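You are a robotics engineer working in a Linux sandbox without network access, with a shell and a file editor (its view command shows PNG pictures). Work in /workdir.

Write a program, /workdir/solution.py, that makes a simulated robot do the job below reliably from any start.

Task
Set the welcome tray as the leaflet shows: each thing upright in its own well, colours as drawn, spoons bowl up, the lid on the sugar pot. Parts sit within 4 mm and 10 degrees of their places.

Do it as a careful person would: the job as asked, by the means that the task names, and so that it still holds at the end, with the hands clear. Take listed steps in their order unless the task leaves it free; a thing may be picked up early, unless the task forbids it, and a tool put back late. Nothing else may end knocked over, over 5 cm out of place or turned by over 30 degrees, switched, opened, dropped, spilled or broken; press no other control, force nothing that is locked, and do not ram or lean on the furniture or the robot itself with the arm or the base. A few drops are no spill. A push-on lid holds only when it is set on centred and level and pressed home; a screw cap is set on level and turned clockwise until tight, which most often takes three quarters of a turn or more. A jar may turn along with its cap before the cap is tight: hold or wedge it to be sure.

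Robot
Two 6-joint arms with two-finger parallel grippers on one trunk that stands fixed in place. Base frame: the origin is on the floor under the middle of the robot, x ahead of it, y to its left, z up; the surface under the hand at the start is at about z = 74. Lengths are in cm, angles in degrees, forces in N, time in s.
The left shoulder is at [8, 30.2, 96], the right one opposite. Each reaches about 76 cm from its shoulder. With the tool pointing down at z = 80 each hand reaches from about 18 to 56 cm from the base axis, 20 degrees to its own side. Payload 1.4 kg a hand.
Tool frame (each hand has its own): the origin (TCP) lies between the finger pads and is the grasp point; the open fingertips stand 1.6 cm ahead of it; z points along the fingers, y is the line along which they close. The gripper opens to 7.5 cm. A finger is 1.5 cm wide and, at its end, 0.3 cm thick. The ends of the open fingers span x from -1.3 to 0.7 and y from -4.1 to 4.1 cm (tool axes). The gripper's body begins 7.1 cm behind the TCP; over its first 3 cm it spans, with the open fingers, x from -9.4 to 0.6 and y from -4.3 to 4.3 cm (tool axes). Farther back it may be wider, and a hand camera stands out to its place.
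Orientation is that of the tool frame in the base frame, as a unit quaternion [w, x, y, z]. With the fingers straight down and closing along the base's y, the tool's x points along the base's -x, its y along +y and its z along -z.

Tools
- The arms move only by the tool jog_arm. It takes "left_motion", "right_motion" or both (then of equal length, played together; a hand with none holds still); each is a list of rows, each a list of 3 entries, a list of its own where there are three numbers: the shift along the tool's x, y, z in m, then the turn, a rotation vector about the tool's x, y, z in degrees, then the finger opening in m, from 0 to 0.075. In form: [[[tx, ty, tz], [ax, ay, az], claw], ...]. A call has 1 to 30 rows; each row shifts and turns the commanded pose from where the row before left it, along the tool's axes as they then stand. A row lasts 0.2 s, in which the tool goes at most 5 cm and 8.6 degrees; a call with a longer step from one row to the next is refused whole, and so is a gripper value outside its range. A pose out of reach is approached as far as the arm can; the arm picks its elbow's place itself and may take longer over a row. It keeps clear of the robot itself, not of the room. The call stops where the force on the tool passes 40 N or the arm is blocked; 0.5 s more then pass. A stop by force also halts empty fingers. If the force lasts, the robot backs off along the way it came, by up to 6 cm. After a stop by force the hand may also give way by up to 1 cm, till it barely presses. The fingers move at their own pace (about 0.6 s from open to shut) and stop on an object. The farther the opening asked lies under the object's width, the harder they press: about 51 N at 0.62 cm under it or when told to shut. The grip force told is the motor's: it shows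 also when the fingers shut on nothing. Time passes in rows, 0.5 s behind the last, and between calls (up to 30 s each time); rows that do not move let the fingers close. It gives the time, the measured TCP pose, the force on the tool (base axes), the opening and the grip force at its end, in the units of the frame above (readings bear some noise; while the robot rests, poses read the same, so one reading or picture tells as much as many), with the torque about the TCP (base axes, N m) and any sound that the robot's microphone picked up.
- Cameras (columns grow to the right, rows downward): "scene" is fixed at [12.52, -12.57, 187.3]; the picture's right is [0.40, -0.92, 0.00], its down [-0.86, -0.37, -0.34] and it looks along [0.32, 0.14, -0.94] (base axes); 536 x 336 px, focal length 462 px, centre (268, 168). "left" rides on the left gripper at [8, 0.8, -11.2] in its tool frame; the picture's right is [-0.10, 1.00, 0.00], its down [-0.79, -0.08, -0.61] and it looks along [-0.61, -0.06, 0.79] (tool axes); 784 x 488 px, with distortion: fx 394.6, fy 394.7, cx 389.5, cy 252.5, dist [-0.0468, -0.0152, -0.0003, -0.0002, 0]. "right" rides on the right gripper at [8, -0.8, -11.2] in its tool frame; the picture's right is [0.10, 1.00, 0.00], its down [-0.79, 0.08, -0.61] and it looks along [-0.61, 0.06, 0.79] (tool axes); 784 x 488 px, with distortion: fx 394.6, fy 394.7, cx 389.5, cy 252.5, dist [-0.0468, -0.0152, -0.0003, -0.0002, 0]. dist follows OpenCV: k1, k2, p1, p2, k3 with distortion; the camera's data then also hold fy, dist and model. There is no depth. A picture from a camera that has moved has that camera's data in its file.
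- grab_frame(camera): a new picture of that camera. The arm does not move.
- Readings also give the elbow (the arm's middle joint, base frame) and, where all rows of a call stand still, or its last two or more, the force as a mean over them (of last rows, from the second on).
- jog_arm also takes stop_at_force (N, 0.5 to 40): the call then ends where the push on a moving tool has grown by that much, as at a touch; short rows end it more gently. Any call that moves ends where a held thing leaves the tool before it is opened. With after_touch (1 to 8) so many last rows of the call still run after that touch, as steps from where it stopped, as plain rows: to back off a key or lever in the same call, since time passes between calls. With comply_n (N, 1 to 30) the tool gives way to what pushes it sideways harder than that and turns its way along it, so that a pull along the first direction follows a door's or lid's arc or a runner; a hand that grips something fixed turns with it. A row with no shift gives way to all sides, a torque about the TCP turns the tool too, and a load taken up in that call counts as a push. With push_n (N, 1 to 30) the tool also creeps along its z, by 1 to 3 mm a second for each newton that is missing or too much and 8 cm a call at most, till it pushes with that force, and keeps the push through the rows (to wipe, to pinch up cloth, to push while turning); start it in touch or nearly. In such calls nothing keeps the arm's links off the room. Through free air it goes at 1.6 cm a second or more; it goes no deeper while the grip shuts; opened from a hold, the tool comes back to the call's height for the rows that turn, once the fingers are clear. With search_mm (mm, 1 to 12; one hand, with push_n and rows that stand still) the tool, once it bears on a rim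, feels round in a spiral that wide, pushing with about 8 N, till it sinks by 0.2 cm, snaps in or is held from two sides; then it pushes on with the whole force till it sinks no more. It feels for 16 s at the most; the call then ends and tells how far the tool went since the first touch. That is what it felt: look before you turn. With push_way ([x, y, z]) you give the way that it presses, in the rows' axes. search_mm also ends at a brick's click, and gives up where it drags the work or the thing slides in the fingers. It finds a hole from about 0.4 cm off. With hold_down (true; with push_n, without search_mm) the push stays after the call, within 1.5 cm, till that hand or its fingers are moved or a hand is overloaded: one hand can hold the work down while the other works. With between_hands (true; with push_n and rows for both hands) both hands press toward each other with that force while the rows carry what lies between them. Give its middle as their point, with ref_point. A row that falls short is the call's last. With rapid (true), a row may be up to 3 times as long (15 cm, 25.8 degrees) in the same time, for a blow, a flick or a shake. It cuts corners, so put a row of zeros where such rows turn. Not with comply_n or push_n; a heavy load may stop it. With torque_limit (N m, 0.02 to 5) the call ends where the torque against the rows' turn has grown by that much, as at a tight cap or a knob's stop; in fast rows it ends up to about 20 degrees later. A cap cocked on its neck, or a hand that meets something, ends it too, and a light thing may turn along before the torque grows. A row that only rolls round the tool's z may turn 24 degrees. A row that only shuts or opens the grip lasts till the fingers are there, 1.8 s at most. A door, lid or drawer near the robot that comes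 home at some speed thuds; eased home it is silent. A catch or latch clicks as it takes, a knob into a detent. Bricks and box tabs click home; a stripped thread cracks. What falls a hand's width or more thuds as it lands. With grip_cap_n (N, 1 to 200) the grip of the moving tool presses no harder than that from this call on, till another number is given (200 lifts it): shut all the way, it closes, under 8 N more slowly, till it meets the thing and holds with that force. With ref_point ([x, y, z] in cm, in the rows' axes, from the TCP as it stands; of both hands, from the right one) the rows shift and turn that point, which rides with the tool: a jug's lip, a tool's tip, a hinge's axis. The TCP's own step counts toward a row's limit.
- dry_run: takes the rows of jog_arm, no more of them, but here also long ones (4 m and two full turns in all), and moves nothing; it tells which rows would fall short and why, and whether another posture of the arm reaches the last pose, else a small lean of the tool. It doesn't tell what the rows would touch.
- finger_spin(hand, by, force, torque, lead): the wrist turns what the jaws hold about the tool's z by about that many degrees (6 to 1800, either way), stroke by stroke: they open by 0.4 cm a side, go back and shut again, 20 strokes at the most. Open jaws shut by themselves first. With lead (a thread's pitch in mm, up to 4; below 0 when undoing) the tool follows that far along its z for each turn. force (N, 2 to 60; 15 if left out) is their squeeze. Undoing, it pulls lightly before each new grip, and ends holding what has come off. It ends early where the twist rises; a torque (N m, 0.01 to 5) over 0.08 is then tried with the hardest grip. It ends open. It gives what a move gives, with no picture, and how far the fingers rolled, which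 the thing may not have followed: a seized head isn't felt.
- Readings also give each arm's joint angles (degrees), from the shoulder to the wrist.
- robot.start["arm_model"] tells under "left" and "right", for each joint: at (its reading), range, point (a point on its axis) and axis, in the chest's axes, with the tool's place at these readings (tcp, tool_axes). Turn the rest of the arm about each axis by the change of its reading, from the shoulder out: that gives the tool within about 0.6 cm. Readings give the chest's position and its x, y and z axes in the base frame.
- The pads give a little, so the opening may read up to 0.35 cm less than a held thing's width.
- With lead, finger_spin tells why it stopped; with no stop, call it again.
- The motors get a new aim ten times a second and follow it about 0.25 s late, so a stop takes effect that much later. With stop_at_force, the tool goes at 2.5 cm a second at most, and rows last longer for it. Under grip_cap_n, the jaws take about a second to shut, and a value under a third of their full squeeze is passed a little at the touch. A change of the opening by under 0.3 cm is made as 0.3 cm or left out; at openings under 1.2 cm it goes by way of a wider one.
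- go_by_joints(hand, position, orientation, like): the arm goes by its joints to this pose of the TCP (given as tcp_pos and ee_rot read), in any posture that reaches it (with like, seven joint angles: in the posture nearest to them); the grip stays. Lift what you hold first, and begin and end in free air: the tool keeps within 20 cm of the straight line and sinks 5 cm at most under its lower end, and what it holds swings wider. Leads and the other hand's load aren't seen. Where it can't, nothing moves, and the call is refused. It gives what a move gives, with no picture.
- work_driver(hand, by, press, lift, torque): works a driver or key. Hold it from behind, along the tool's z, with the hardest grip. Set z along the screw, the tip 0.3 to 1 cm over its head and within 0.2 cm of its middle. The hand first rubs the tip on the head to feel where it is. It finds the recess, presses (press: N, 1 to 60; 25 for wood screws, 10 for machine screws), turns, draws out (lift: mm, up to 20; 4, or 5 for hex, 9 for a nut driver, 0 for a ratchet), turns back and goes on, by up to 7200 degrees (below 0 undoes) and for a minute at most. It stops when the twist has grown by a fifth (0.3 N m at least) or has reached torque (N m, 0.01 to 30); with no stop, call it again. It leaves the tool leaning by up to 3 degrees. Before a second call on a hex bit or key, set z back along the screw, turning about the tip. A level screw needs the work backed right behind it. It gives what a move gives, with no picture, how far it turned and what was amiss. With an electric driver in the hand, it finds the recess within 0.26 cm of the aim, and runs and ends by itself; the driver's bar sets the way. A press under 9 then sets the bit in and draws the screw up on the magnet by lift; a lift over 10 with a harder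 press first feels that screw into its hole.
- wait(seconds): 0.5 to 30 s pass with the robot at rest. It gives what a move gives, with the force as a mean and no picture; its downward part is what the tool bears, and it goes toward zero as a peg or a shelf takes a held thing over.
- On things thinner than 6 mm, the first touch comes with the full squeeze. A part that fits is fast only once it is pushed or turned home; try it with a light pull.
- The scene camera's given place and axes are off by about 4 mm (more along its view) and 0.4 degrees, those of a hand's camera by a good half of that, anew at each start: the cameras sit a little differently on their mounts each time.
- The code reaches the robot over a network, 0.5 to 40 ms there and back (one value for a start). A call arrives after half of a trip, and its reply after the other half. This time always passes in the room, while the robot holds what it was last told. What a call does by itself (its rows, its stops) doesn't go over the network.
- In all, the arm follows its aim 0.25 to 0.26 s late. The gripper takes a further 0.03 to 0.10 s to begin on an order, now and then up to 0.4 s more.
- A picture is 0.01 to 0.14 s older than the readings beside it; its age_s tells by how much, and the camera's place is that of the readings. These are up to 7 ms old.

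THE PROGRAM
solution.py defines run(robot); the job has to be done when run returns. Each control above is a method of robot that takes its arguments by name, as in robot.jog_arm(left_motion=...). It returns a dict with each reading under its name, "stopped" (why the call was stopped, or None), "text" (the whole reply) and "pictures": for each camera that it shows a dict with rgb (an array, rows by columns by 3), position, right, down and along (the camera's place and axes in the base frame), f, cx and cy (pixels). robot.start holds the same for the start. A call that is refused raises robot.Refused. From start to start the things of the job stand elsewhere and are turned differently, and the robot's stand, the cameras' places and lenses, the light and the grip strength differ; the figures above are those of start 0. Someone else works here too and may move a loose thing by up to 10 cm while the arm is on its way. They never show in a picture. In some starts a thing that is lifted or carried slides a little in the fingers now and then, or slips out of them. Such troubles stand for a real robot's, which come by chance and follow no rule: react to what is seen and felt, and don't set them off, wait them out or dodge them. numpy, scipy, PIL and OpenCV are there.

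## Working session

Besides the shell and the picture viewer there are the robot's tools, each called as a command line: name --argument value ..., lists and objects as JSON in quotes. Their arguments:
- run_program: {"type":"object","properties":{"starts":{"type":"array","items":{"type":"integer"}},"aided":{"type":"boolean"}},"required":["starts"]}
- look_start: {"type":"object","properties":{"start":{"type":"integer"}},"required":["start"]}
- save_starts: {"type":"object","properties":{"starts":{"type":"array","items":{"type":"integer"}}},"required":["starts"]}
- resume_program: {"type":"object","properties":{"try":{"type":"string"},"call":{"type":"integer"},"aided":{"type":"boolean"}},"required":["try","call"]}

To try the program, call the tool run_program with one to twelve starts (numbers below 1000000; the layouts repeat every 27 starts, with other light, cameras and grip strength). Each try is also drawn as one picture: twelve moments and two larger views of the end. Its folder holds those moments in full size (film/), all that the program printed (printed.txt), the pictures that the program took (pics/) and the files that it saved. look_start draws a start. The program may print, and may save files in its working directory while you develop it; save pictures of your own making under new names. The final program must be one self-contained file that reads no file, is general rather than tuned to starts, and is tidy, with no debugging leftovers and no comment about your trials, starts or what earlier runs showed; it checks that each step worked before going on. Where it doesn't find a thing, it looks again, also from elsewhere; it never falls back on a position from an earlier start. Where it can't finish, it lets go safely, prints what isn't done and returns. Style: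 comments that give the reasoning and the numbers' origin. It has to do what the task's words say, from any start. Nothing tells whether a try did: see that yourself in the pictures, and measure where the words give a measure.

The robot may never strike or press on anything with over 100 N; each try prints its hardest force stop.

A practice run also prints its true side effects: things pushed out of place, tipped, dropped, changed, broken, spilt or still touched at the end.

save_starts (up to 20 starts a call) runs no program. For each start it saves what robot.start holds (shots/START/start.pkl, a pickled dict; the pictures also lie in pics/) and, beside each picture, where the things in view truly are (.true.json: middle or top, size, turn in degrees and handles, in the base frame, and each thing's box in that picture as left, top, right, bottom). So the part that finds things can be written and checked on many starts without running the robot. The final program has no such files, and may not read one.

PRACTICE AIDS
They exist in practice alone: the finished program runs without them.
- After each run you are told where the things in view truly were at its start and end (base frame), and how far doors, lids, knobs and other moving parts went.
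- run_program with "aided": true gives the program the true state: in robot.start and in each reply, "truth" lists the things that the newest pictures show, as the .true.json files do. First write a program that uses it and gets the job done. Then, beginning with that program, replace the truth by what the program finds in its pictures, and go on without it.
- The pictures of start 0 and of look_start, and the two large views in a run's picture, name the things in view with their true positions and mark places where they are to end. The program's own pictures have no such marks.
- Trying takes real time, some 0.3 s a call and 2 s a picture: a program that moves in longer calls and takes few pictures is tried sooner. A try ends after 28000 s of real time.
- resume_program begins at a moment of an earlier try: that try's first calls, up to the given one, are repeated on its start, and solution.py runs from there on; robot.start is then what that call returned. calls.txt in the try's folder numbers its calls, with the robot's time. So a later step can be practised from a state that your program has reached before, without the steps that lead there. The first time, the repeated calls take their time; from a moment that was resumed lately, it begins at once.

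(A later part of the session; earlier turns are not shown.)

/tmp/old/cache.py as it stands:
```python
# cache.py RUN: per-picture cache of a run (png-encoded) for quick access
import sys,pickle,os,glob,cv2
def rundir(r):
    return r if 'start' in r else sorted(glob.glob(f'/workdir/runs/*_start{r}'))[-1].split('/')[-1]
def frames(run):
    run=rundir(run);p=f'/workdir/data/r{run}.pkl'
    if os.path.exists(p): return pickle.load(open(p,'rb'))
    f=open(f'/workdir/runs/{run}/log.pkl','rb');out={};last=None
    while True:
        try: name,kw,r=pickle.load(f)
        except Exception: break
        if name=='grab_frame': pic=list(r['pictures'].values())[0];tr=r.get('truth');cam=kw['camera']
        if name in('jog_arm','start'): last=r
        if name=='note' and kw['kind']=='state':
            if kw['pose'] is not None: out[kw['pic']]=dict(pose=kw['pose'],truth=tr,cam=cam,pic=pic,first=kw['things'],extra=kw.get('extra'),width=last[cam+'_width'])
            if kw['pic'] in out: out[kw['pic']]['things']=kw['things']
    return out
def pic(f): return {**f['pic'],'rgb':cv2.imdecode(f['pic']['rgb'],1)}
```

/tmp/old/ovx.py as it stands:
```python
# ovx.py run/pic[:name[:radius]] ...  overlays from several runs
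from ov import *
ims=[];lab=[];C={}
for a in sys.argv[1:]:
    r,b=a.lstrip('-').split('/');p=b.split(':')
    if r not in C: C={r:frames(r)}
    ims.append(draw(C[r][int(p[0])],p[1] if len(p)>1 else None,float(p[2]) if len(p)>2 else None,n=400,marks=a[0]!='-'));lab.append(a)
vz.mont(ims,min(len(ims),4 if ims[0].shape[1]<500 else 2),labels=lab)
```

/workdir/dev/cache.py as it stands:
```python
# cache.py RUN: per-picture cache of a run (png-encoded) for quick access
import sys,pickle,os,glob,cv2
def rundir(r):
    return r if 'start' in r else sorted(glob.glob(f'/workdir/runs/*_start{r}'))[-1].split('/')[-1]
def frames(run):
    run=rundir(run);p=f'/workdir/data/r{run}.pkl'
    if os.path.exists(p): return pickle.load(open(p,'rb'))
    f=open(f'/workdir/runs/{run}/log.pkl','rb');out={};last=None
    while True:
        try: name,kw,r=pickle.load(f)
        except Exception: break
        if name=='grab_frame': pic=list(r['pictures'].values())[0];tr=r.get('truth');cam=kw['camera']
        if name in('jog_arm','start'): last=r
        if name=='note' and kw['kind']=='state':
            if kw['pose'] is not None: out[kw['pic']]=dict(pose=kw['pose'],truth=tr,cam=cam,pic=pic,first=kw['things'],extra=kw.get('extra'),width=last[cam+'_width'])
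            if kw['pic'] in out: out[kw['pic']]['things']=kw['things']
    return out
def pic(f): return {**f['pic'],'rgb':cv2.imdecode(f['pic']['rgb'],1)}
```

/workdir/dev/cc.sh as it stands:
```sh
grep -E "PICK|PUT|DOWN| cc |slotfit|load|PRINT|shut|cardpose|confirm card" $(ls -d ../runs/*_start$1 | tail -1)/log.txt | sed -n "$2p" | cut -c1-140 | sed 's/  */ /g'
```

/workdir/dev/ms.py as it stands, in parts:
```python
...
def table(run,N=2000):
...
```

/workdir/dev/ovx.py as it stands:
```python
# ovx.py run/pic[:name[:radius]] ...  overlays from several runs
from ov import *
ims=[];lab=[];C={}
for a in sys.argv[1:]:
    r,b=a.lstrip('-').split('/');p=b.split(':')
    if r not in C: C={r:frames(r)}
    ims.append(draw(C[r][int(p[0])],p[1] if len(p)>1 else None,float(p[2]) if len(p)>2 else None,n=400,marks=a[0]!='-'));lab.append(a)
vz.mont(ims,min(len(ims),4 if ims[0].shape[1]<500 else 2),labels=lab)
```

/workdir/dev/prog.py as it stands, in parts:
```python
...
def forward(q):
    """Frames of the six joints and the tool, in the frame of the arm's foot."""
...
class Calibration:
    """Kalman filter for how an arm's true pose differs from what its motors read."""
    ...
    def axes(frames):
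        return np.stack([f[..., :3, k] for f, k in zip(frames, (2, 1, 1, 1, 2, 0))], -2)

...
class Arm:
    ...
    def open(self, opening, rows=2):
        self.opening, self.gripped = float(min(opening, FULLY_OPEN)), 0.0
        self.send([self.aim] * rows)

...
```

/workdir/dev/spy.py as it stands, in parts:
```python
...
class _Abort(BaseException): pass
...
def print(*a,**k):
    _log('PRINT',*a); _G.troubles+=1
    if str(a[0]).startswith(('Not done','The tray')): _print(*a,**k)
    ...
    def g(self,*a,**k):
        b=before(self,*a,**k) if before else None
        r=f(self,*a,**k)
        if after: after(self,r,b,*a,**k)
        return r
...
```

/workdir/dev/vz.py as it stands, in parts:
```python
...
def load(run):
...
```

```bash
cd /workdir/dev; bash cc.sh 6 1,48; echo; bash cc.sh 9 1,42
```

```text
 84 confirm card True card 2 c0.26 s0.99 d0.08 [ 9.01 -36.69 80.83] 
 88 PICK card right [ 9.01 -36.69 80.83] lean 24 w0.2 site [ 0. 0. 10.3] [ -14. 58. -42. 60. 28. -105.]
 99 shut 0.4 7.7
 100 cc light aim [ -1.51 -38.75 1.98] is [ -2.76 -38.64 0.59] w 0.08 F [0.2, -1.1, -0.2]
 101 shut 0.08 56.3
 102 load SLID s0.58 w0.08 dh [ 4.14 0.28 -4.37 -2.47 43.11 1.25] foot [ 8.5 -45.74 80.9 ] 
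 104 PUT [10.25 2. 76.5 ] 0.9 lean 15 [ 18. 66. -42. 19. 56. -56.]
 105 cc firm aim [-0.35 0.4 1.5 ] is [-0.39 0.44 1.31] w 0.08 F [4.0, 2.4, 0.3]
 106 load s0.53 w0.08 dh [-0.03 -0.04 -0.01 0.3 0.01 -0.34] foot [ 9.91 2.39 79.06] 
 107 cc firm aim [-0.35 0.4 0.6 ] is [-0.05 0.51 1.15] w 0.08 F [0.5, 0.2, 1.1]
 108 load s0.56 w0.08 dh [-0.02 -0.04 0. 0.34 -0.07 -0.33] foot [10.15 2.48 78.9 ] 
 109 cc firm aim [-0.35 0.4 -0.5 ] is [-0.39 0.38 -0.57] w 0.08 F [-0.7, 0.1, 0.7]
 110 cc firm aim [ 0.2 0.4 -0.6] is [ 0.07 0.48 -0.66] w 0.08 F [-2.6, -0.5, 0.5]
 111 cc firm aim [ 0.7 0.4 -0.6] is [ 0.63 0.29 -0.7 ] w 0.08 F [-3.4, 0.4, 0.6]
 112 cc firm aim [0.63 0.29 2.2 ] is [0.57 0.18 1.87] w 0.08 F [3.9, 1.4, -0.8]
 113 shut 0.08 56.6
 114 cc firm aim [-0.35 0.4 1.5 ] is [-0.4 0.17 1.11] w 0.08 F [3.3, 0.1, -0.4]
 115 load s0.51 w0.08 dh [-0.01 -0.06 -0.02 0.3 0.16 -0.51] foot [ 9.9 2.07 78.84] 
 116 cc firm aim [-0.35 0.4 0.6 ] is [-0.24 0.27 0.89] w 0.08 F [0.0, 0.5, 1.4]
 117 load s0.53 w0.08 dh [ 0.01 -0.05 0. 0.37 -0. -0.48] foot [10.01 2.26 78.61] 
 118 cc firm aim [-0.35 0.4 -0.5 ] is [-0.44 0.37 -0.54] w 0.08 F [-1.1, -1.2, 0.6]
 119 cc firm aim [ 0.2 0.4 -0.6] is [ 0.23 0.4 -0.71] w 0.08 F [-3.0, -0.7, 0.0]
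 120 cc firm aim [ 0.7 0.4 -0.6] is [ 0.52 0.4 -0.64] w 0.08 F [-3.1, 0.1, -0.6]
 121 cc firm aim [0.52 0.4 2.26] is [0.44 0.44 2.03] w 0.08 F [3.1, 0.9, -0.7]
 122 shut 0.08 56.3
 123 cc firm aim [-0.35 0.4 1.5 ] is [-0.33 0.27 1.2 ] w 0.08 F [9.0, 2.4, -0.9]
 124 load s0.51 w0.08 dh [-0.05 -0.05 0.09 0.39 -0.91 -0.55] foot [ 9.89 2.41 78.96] 
 125 cc firm aim [-0.35 0.4 0.6 ] is [-0.26 0.41 1.11] w 0.08 F [-0.2, 0.6, -0.3]
 126 load s0.51 w0.08 dh [-0.05 -0.05 0.08 0.41 -0.88 -0.55] foot [ 9.97 2.37 78.85] 
 127 cc firm aim [-0.35 0.4 -0.5 ] is [-0.36 0.43 -0.6 ] w 0.08 F [0.1, 0.6, 0.6]
 128 cc firm aim [ 0.2 0.4 -0.6] is [ 0.19 0.47 -0.73] w 0.08 F [-3.2, -0.4, 1.1]
 129 cc firm aim [ 0.7 0.4 -0.6] is [ 0.63 0.5 -0.72] w 0.08 F [-4.3, -0.5, -0.3]
 130 cc firm aim [0.63 0.5 2.18] is [0.46 0.48 1.69] w 0.08 F [0.3, -0.1, -0.6]
 131 shut 0.08 56.4
 132 cc firm aim [-0.35 0.4 1.5 ] is [-0.44 0.35 1.06] w 0.08 F [2.8, -0.5, -1.9]
 133 load s0.53 w0.08 dh [ 0. -0.05 0.06 0.11 -0.53 -0.42] foot [ 9.79 2.25 78.73] 
 134 cc firm aim [-0.35 0.4 0.6 ] is [-0.45 0.4 0.67] w 0.08 F [1.8, -0.2, -0.4]
 135 load s0.53 w0.08 dh [ 0.01 -0.05 0.06 0.13 -0.56 -0.41] foot [ 9.79 2.36 78.4 ] 
 136 cc firm aim [-0.35 0.4 -0.5 ] is [-0.31 0.42 -0.29] w 0.08 F [-0.4, -0.5, 0.8]
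 137 cc firm aim [ 0.2 0.4 -0.6] is [ 0.23 0.44 -0.56] w 0.08 F [-3.2, -0.5, 0.4]
 138 cc firm aim [ 0.7 0.4 -0.6] is [ 0.65 0.47 -0.57] w 0.08 F [-3.0, -0.1, -0.4]
 139 cc firm aim [0.65 0.47 2.33] is [0.57 0.48 2.03] w 0.08 F [-0.4, -0.1, -0.4]
 140 shut 0.08 55.9
 141 cc firm aim [-0.35 0.4 1.5 ] is [-0.35 0.35 1.28] w 0.08 F [2.5, 0.5, -0.2]
 142 load s0.57 w0.08 dh [-0.03 -0.03 0.01 0.23 -0.15 -0.18] foot [ 9.85 2.24 79.05] 
 143 cc firm aim [-0.35 0.4 0.6 ] is [-0.32 0.32 0.8 ] w 0.08 F [-1.0, -1.5, 0.1]
 144 load s0.56 w0.08 dh [-0.03 -0.02 0.01 0.26 -0.16 -0.16] foot [ 9.93 2.29 78.53] 
 145 cc firm aim [-0.35 0.4 -0.5 ] is [-0.28 0.35 -0.4 ] w 0.08 F [-1.4, -0.5, 1.0]

 86 confirm card True card 2 c0.21 s0.62 d0.11 [ 8.99 -36.7 80.89] 
 90 PICK card right [ 8.99 -36.7 80.89] lean 12 w0.2 site [ 0. 0. 10.3] [-23. 57. -39. 46. -2. 70.]
 100 PRINT card: the fingers met something at the card
 115 PICK card right [ 8.96 -36.71 80.87] lean -0 w0.2 site [ 0. 0. 10.3] [-27. 58. -38. 43. 13. 66.]
 127 shut 0.7 25.1
 128 cc light aim [ -1.63 -38.75 1.86] is [ -1.92 -39.06 -0.83] w 0.62 F [-0.5, 1.8, -8.5]
 129 shut 0.59 47.1
 130 load SLID s0.62 w0.59 dh [ -2.38 -0.02 1.33 -0.15 -14.79 0.9 ] foot [ 13.22 -40.93 75.65] 
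 132 PUT [10.25 2. 76.5 ] 0.9 lean 21 [ 13. 57. -41. 51. 11. 101.]
 133 cc firm aim [-0.35 0.4 1.5 ] is [-0.29 0.81 1.56] w 0.08 F [2.7, -0.3, 0.1]
 134 load s0.69 w0.08 dh [-0.01 -0.06 0.01 0.53 -0.05 -0.22] foot [ 9.89 2.82 79.25] 
 135 cc firm aim [-0.35 0.4 0.6 ] is [-0.47 0.34 0.46] w 0.08 F [3.0, 0.6, 0.3]
 136 load SLID s0.66 w0.08 dh [ 2.87 0.04 -0.48 -0.52 11.77 -0.39] foot [ 9.62 5.95 79.77] 
 137 cc firm aim [-0.35 0.4 -0.5 ] is [-0.28 1.07 0.13] w 0.08 F [-3.4, -0.5, 0.8]
 138 cc firm aim [ 0.2 0.4 -0.6] is [-0.19 1.08 0.09] w 0.08 F [-5.9, -0.8, 0.3]
 139 cc firm aim [ 0.7 0.4 -0.6] is [0.05 1.04 0.11] w 0.08 F [-3.5, -0.4, 0.5]
 140 cc firm aim [ 0.2 0.4 -0.6] is [0.19 1.09 0.17] w 0.08 F [2.5, 0.6, 2.2]
 141 shut 0.08 50.1
 142 cc light aim [-1.76 -0.29 0.33] is [-2.24 0.13 1.03] w 0.08 F [-4.0, -0.9, 1.6]
 143 cc light aim [-0.82 -0.3 0.36] is [-1.52 0.08 1.12] w 0.08 F [-3.7, -0.9, 2.3]
 144 cc light aim [ 0. -0.3 0.29] is [0.02 0.07 1.21] w 0.2 F [-4.9, -0.4, 0.7]
 145 cc light aim [ 0. -1.1 0.39] is [ 0.35 -0.11 1.31] w 0.2 F [3.6, 1.9, 2.5]
 146 cc light aim [ 0. -0.1 -0.2] is [0.35 0.26 0.9 ] w 0.2 F [-11.5, -3.6, -0.3]
 147 cc light aim [ 0. 0. -0.5] is [0.32 0.54 0.87] w 0.2 F [-1.4, -0.1, 1.5]
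 148 slotfit [ 0.11 0.01 -0.01 -0.03 -0.65 0.11] 0.19331979751586914 [0.2]
 149 cc light aim [0.33 0.56 3.76] is [0.23 0.62 3.73] w 0.16 F [-2.5, -0.9, -1.4]
 150 shut 0.04 50.2
 151 cc firm aim [-0.35 0.4 1.5 ] is [-0.19 0.77 1.68] w 0.04 F [1.3, 0.1, -0.7]
 152 load s0.68 w0.04 dh [-0.01 -0.1 0.08 0.62 -0.03 0.38] foot [ 9.89 2.76 79.25] 
 153 cc firm aim [-0.35 0.4 0.6 ] is [-0.43 0.27 0.5 ] w 0.04 F [2.8, 1.5, 0.9]
 154 load s0.63 w0.04 dh [-0.21 -0.05 0.17 -0. -1.56 0.72] foot [ 9.97 1.96 78.08] 
 155 cc firm aim [-0.35 0.4 -0.5 ] is [-0.09 0.52 0.14] w 0.04 F [1.6, 0.6, 3.1]
 156 cc firm aim [ 0.2 0.4 -0.6] is [-0.06 0.53 0.12] w 0.04 F [-3.5, -0.2, 1.5]
 157 cc firm aim [ 0.7 0.4 -0.6] is [0.47 0.54 0.17] w 0.04 F [-3.5, -1.2, 0.4]
 158 cc firm aim [0.47 0.54 3.07] is [0.46 0.61 3.08] w 0.04 F [-1.8, -0.1, -0.6]
 159 shut 0.04 49.9
 160 cc firm aim [-0.35 0.4 1.5 ] is [-0.35 0.42 1.42] w 0.04 F [2.8, 0.3, -0.1]
 161 load s0.61 w0.04 dh [-0.02 0. 0.05 -0.2 -0.14 0.23] foot [ 9.93 2.44 79.06] 
 162 cc firm aim [-0.35 0.4 0.6 ] is [-0.25 0.55 0.9 ] w 0.04 F [0.3, 0.5, 0.8]
 163 load s0.60 w0.04 dh [-0.02 0. 0.05 -0.22 -0.14 0.25] foot [ 9.96 2.52 78.64] 
 164 cc firm aim [-0.35 0.4 -0.5 ] is [-0.09 0.46 0.08] w 0.04 F [4.4, 0.6, 3.6]
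 165 cc firm aim [ 0.2 0.4 -0.6] is [-0.11 0.34 0.05] w 0.04 F [-3.8, -0.7, 0.3]
```

View /workdir/runs/021_start9/film.png

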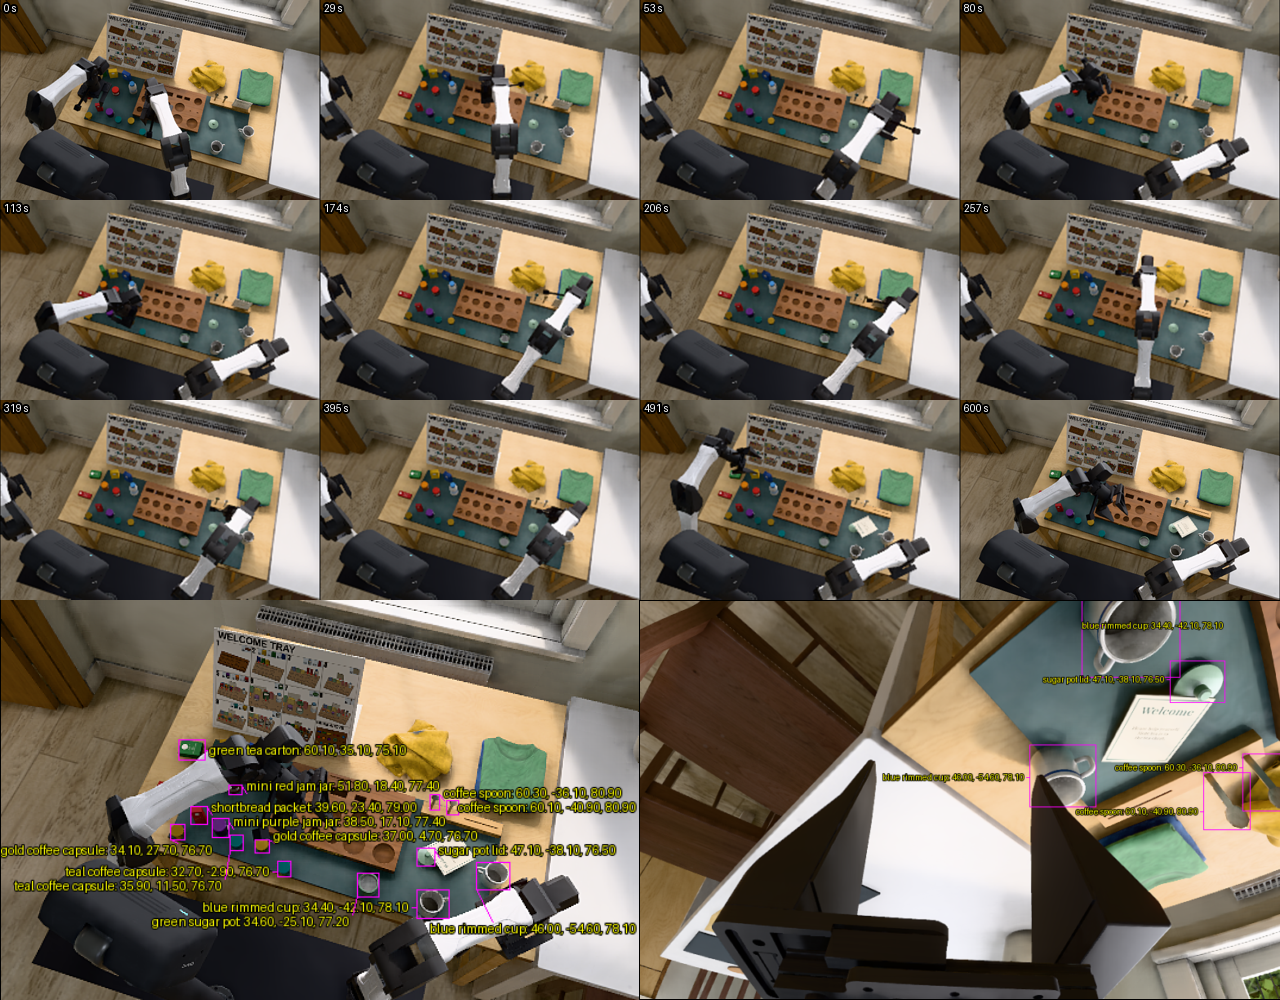

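```bash
cd /workdir/dev; export OMP_NUM_THREADS=1; cat > gr.py <<'E'
# gripper trace: gr.py RUN a b
import pickle,sys
run=sys.argv[1];a,b=map(int,sys.argv[2:4])
f=open(f'/workdir/runs/{run}/log.pkl','rb');n=0
while n<b:
    name,kw,r=pickle.load(f)
    if name in('start','note'): continue
    n+=1
    if n<a or name!='jog_arm': continue
    s='left' if 'left_motion' in kw else 'right';m=kw[s+'_motion']
    print(n,r['t'],len(m),'cmd',round(m[-1][2]*100,2),'cap',kw.get('grip_cap_n',''),'w',r[s+'_width'],'f',r[s+'_finger_force'],r[s+'_tcp_pos'],r[s+'_contact_force'],(r['stopped'] or '')[:60],r.get('sound') or '')
E
python gr.py 021_start9 96 100; python gr.py 021_start9 124 133;python gr.py 021_start9 140 144; echo; python gr.py 021_start6 96 104; echo;  python gr.py 021_start14 107 112; python gr.py 021_start14 123 133
cat > an7.py <<'E'
from prog import *
import pickle,sys
from ms import table,rd,J
from cache import rundir
np.set_printoptions(precision=2,suppress=True,linewidth=200)
for run in sys.argv[1:]:
    T={e['n']:e for e in table(run,400)}
    f=open(f'/workdir/runs/{run}/log.pkl','rb');n=0;R=[]
    while 1:
        try: name,kw,r=pickle.load(f)
        except Exception: break
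        if name in('start','note'): continue
        n+=1
        if name=='jog_arm' and 'right_motion' in kw and not r['stopped'] and n in T:
            e=T[n];fr=forward(e['read']);ax=Calibration.axes(fr);p=fr[6][:3,3]
            tau=[a@(np.cross((p-g[:3,3])/100,r['right_contact_force'])+r['right_moment']) for a,g in zip(ax,fr)]
            R.append(np.r_[e['aims'][-1]-e['read'],tau])
    R=np.array(R);R=R[np.isfinite(R).all(1)]
    print(run,[(round(np.polyfit(R[:,6+j],np.radians(R[:,j]),1)[0]**-1,1),round(np.corrcoef(R[:,j],R[:,6+j])[0,1],2)) for j in range(6)],'tau p50',np.median(abs(R[:,6:]),0))
E
python an7.py 021_start9 021_start14 021_start2 2>&1 | sed 's/np.float64//g'
```

```text
97 167.6 4 cmd 3.0 cap  w 3.04 f 0.1 [61.38, -48.97, 88.13] [12.2, -4.3, 1.3]  
98 169.1 5 cmd 3.0 cap  w 3.04 f 0.0 [61.99, -48.97, 87.55] [-1.8, 0.6, 0.4]  
99 170.5 4 cmd 3.0 cap  w 3.04 f 0.0 [62.4, -48.97, 86.93] [0.2, -0.7, 0.1]  
100 171.8 4 cmd 3.0 cap  w 3.04 f 0.1 [61.91, -48.84, 85.87] [0.9, -0.2, 1.0]  
124 201.1 4 cmd 3.0 cap  w 3.04 f 0.0 [62.04, -49.39, 86.7] [-1.3, -0.5, 0.5]  
125 202.2 3 cmd 3.0 cap  w 3.04 f 0.2 [61.93, -49.25, 86.37] [0.7, -0.4, -0.1]  
126 204.4 6 cmd 0.89 cap  w 0.9 f 2.2 [61.88, -49.24, 86.31] [-1.0, 0.8, 0.9]  
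127 205.7 4 cmd 0.0 cap 4.0 w 0.7 f 25.1 [61.54, -49.2, 86.28] [0.2, -1.8, 2.5]  
128 207.6 7 cmd 0.0 cap  w 0.62 f 21.3 [61.33, -49.44, 86.59] [-0.5, 1.8, -8.5]  
129 208.9 4 cmd 0.0 cap 40.0 w 0.59 f 47.1 [61.34, -49.45, 86.61] [1.5, 0.8, -6.4]  
132 213.3 17 cmd 0.0 cap  w 0.08 f 49.6 [62.42, -9.69, 91.84] [3.8, -0.7, -0.9]  
133 215.7 9 cmd 0.0 cap  w 0.08 f 50.0 [59.81, -9.8, 91.73] [2.7, -0.3, 0.1]  
140 225.6 5 cmd 0.0 cap  w 0.08 f 49.7 [60.48, -10.8, 89.4] [2.5, 0.6, 2.2]  
141 226.9 4 cmd 0.0 cap 4.0 w 0.08 f 50.1 [60.47, -10.8, 89.4] [1.3, 0.1, 1.6]  
142 228.7 6 cmd 0.0 cap  w 0.08 f 50.1 [60.79, -10.83, 89.38] [-4.0, -0.9, 1.6]  
143 230.4 6 cmd 0.0 cap  w 0.08 f 50.0 [61.54, -10.92, 89.48] [-3.7, -0.9, 2.3]  
144 231.9 5 cmd 0.0 cap  w 0.2 f 6.5 [62.99, -10.98, 89.54] [-4.9, -0.4, 0.7]  

96 168.4 5 cmd 3.0 cap  w 3.04 f 0.1 [61.49, -39.64, 87.25] [-1.0, -0.1, 0.3]  
97 169.8 4 cmd 3.0 cap  w 3.04 f 0.0 [61.85, -39.72, 86.45] [-2.2, 0.4, -0.8]  
98 171.9 6 cmd 0.66 cap  w 0.68 f 0.1 [61.85, -39.75, 86.45] [-2.9, 1.4, -0.2]  
99 173.4 4 cmd 0.0 cap 4.0 w 0.4 f 7.7 [61.42, -39.69, 86.48] [-0.5, 0.0, 1.5]  
100 175.7 6 cmd 0.0 cap  w 0.08 f 56.4 [60.23, -39.62, 88.11] [0.2, -1.1, -0.2]  
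101 177.0 4 cmd 0.0 cap 40.0 w 0.08 f 56.3 [60.21, -39.62, 88.11] [1.6, -0.2, -0.5]  
104 181.7 19 cmd 0.0 cap  w 0.08 f 56.3 [63.1, 0.88, 91.14] [0.4, 0.7, 1.0]  

107 180.8 4 cmd 3.0 cap  w 3.01 f 0.1 [56.93, -44.55, 87.26] [-1.1, 0.5, 1.0]  
108 181.9 3 cmd 3.0 cap  w 3.01 f 0.1 [56.73, -44.49, 86.71] [1.3, 0.0, 0.1]  
109 183.8 6 cmd 0.46 cap  w 0.43 f 0.1 [56.74, -44.46, 86.7] [0.7, 0.0, -0.1]  
110 185.3 4 cmd 0.0 cap 4.0 w 0.28 f 8.2 [56.51, -44.45, 86.64] [1.3, -0.9, 1.3]  
111 187.8 7 cmd 0.0 cap  w 0.12 f 6.6 [56.49, -44.36, 89.92] [-10.4, 4.1, -2.4]  
112 189.7 4 cmd 0.0 cap 40.0 w 0.12 f 34.9 [56.57, -44.51, 90.27] [-2.1, 0.8, -0.8]  
123 204.4 6 cmd 0.0 cap  w 0.12 f 35.4 [56.2, -4.66, 89.05] [10.5, 5.3, 2.1]  
124 205.8 4 cmd 0.0 cap 4.0 w 0.19 f 7.0 [56.13, -4.69, 89.09] [-0.3, -0.4, -0.8]  
125 207.3 5 cmd 0.0 cap  w 0.19 f 6.6 [56.27, -4.73, 88.85] [-12.1, -4.3, -2.2]  
126 208.8 5 cmd 0.0 cap  w 0.25 f 8.3 [57.05, -4.79, 89.1] [3.2, 2.8, 2.8]  
127 210.9 5 cmd 0.0 cap  w 0.31 f 8.3 [57.37, -4.79, 89.06] [0.9, 0.2, 1.7]  
128 212.6 6 cmd 0.0 cap  w 0.31 f 8.7 [57.4, -5.1, 89.1] [0.6, 2.2, 0.5]  
129 214.5 7 cmd 0.0 cap  w 0.31 f 7.5 [57.33, -4.46, 88.41] [-3.6, -1.4, 0.0]  
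130 215.9 4 cmd 0.0 cap  w 0.31 f 8.0 [57.41, -4.24, 88.13] [9.3, 4.3, 0.4]  
132 217.4 4 cmd 0.0 cap  w 0.28 f 7.6 [57.3, -4.3, 87.98] [3.5, 1.3, -0.9]  
133 218.5 2 cmd 2.6 cap  w 2.6 f 0.1 [57.38, -4.27, 88.45] [-1.3, -0.3, -0.3]  
021_start9 [((-278.3), (-0.4)), ((-103.0), (-0.73)), ((-248.5), (-0.43)), ((7435.4), (0.01)), ((-20.8), (-0.64)), ((-233.9), (-0.15))] tau p50 [0.28 0.43 0.53 0.41 0.11 0.08]
021_start14 [((-435.7), (-0.28)), ((-7567.1), (-0.01)), ((-226.9), (-0.43)), ((330.5), (0.25)), ((-58.0), (-0.34)), ((-143.0), (-0.2))] tau p50 [0.26 0.46 0.7  0.52 0.08 0.1 ]
021_start2 [((-262.3), (-0.48)), ((-145.9), (-0.45)), ((-340.1), (-0.24)), ((-264.6), (-0.2)), ((-28.5), (-0.5)), ((-53.9), (-0.38))] tau p50 [0.19 0.38 0.46 0.38 0.08 0.07]
```

```bash
cd /workdir/dev; export OMP_NUM_THREADS=1; grep -E "^ *(9[0-9]|10[0-9]) +pic" ../runs/021_start6/log.txt; grep -E "^ *(1[2-4][0-9]) +pic" ../runs/021_start9/log.txt; python ovx.py -021_start6/29 021_start6/30 021_start9/37 021_start9/38 | tail -1
```

```text
  91   pic 27 right 139/0.69 d0.07,0.06
  94   pic 28 right 85/0.72 d0.03,0.04
 102   pic 29 right 72/0.76 d0.02,0.03
 106   pic 30 right 116/0.86 d0.01,0.08
 108   pic 31 right 113/0.85 d0.06,0.02
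 121   pic 34 right 10/0.48 d0.02,0.03 20/0.95 d0.11,0.10
 130   pic 35 right 8/0.38 d0.05,0.04 19/0.90 d0.23,0.16
 134   pic 36 right 67/0.23 d0.02,0.02 70/0.24 d0.08,0.14
 136   pic 37 right 57/0.20 d0.01,0.02 58/0.21 d0.04,0.16
 148   pic 38 right 52/0.23 d0.02,0.01 65/0.29 d0.08,0.02
```

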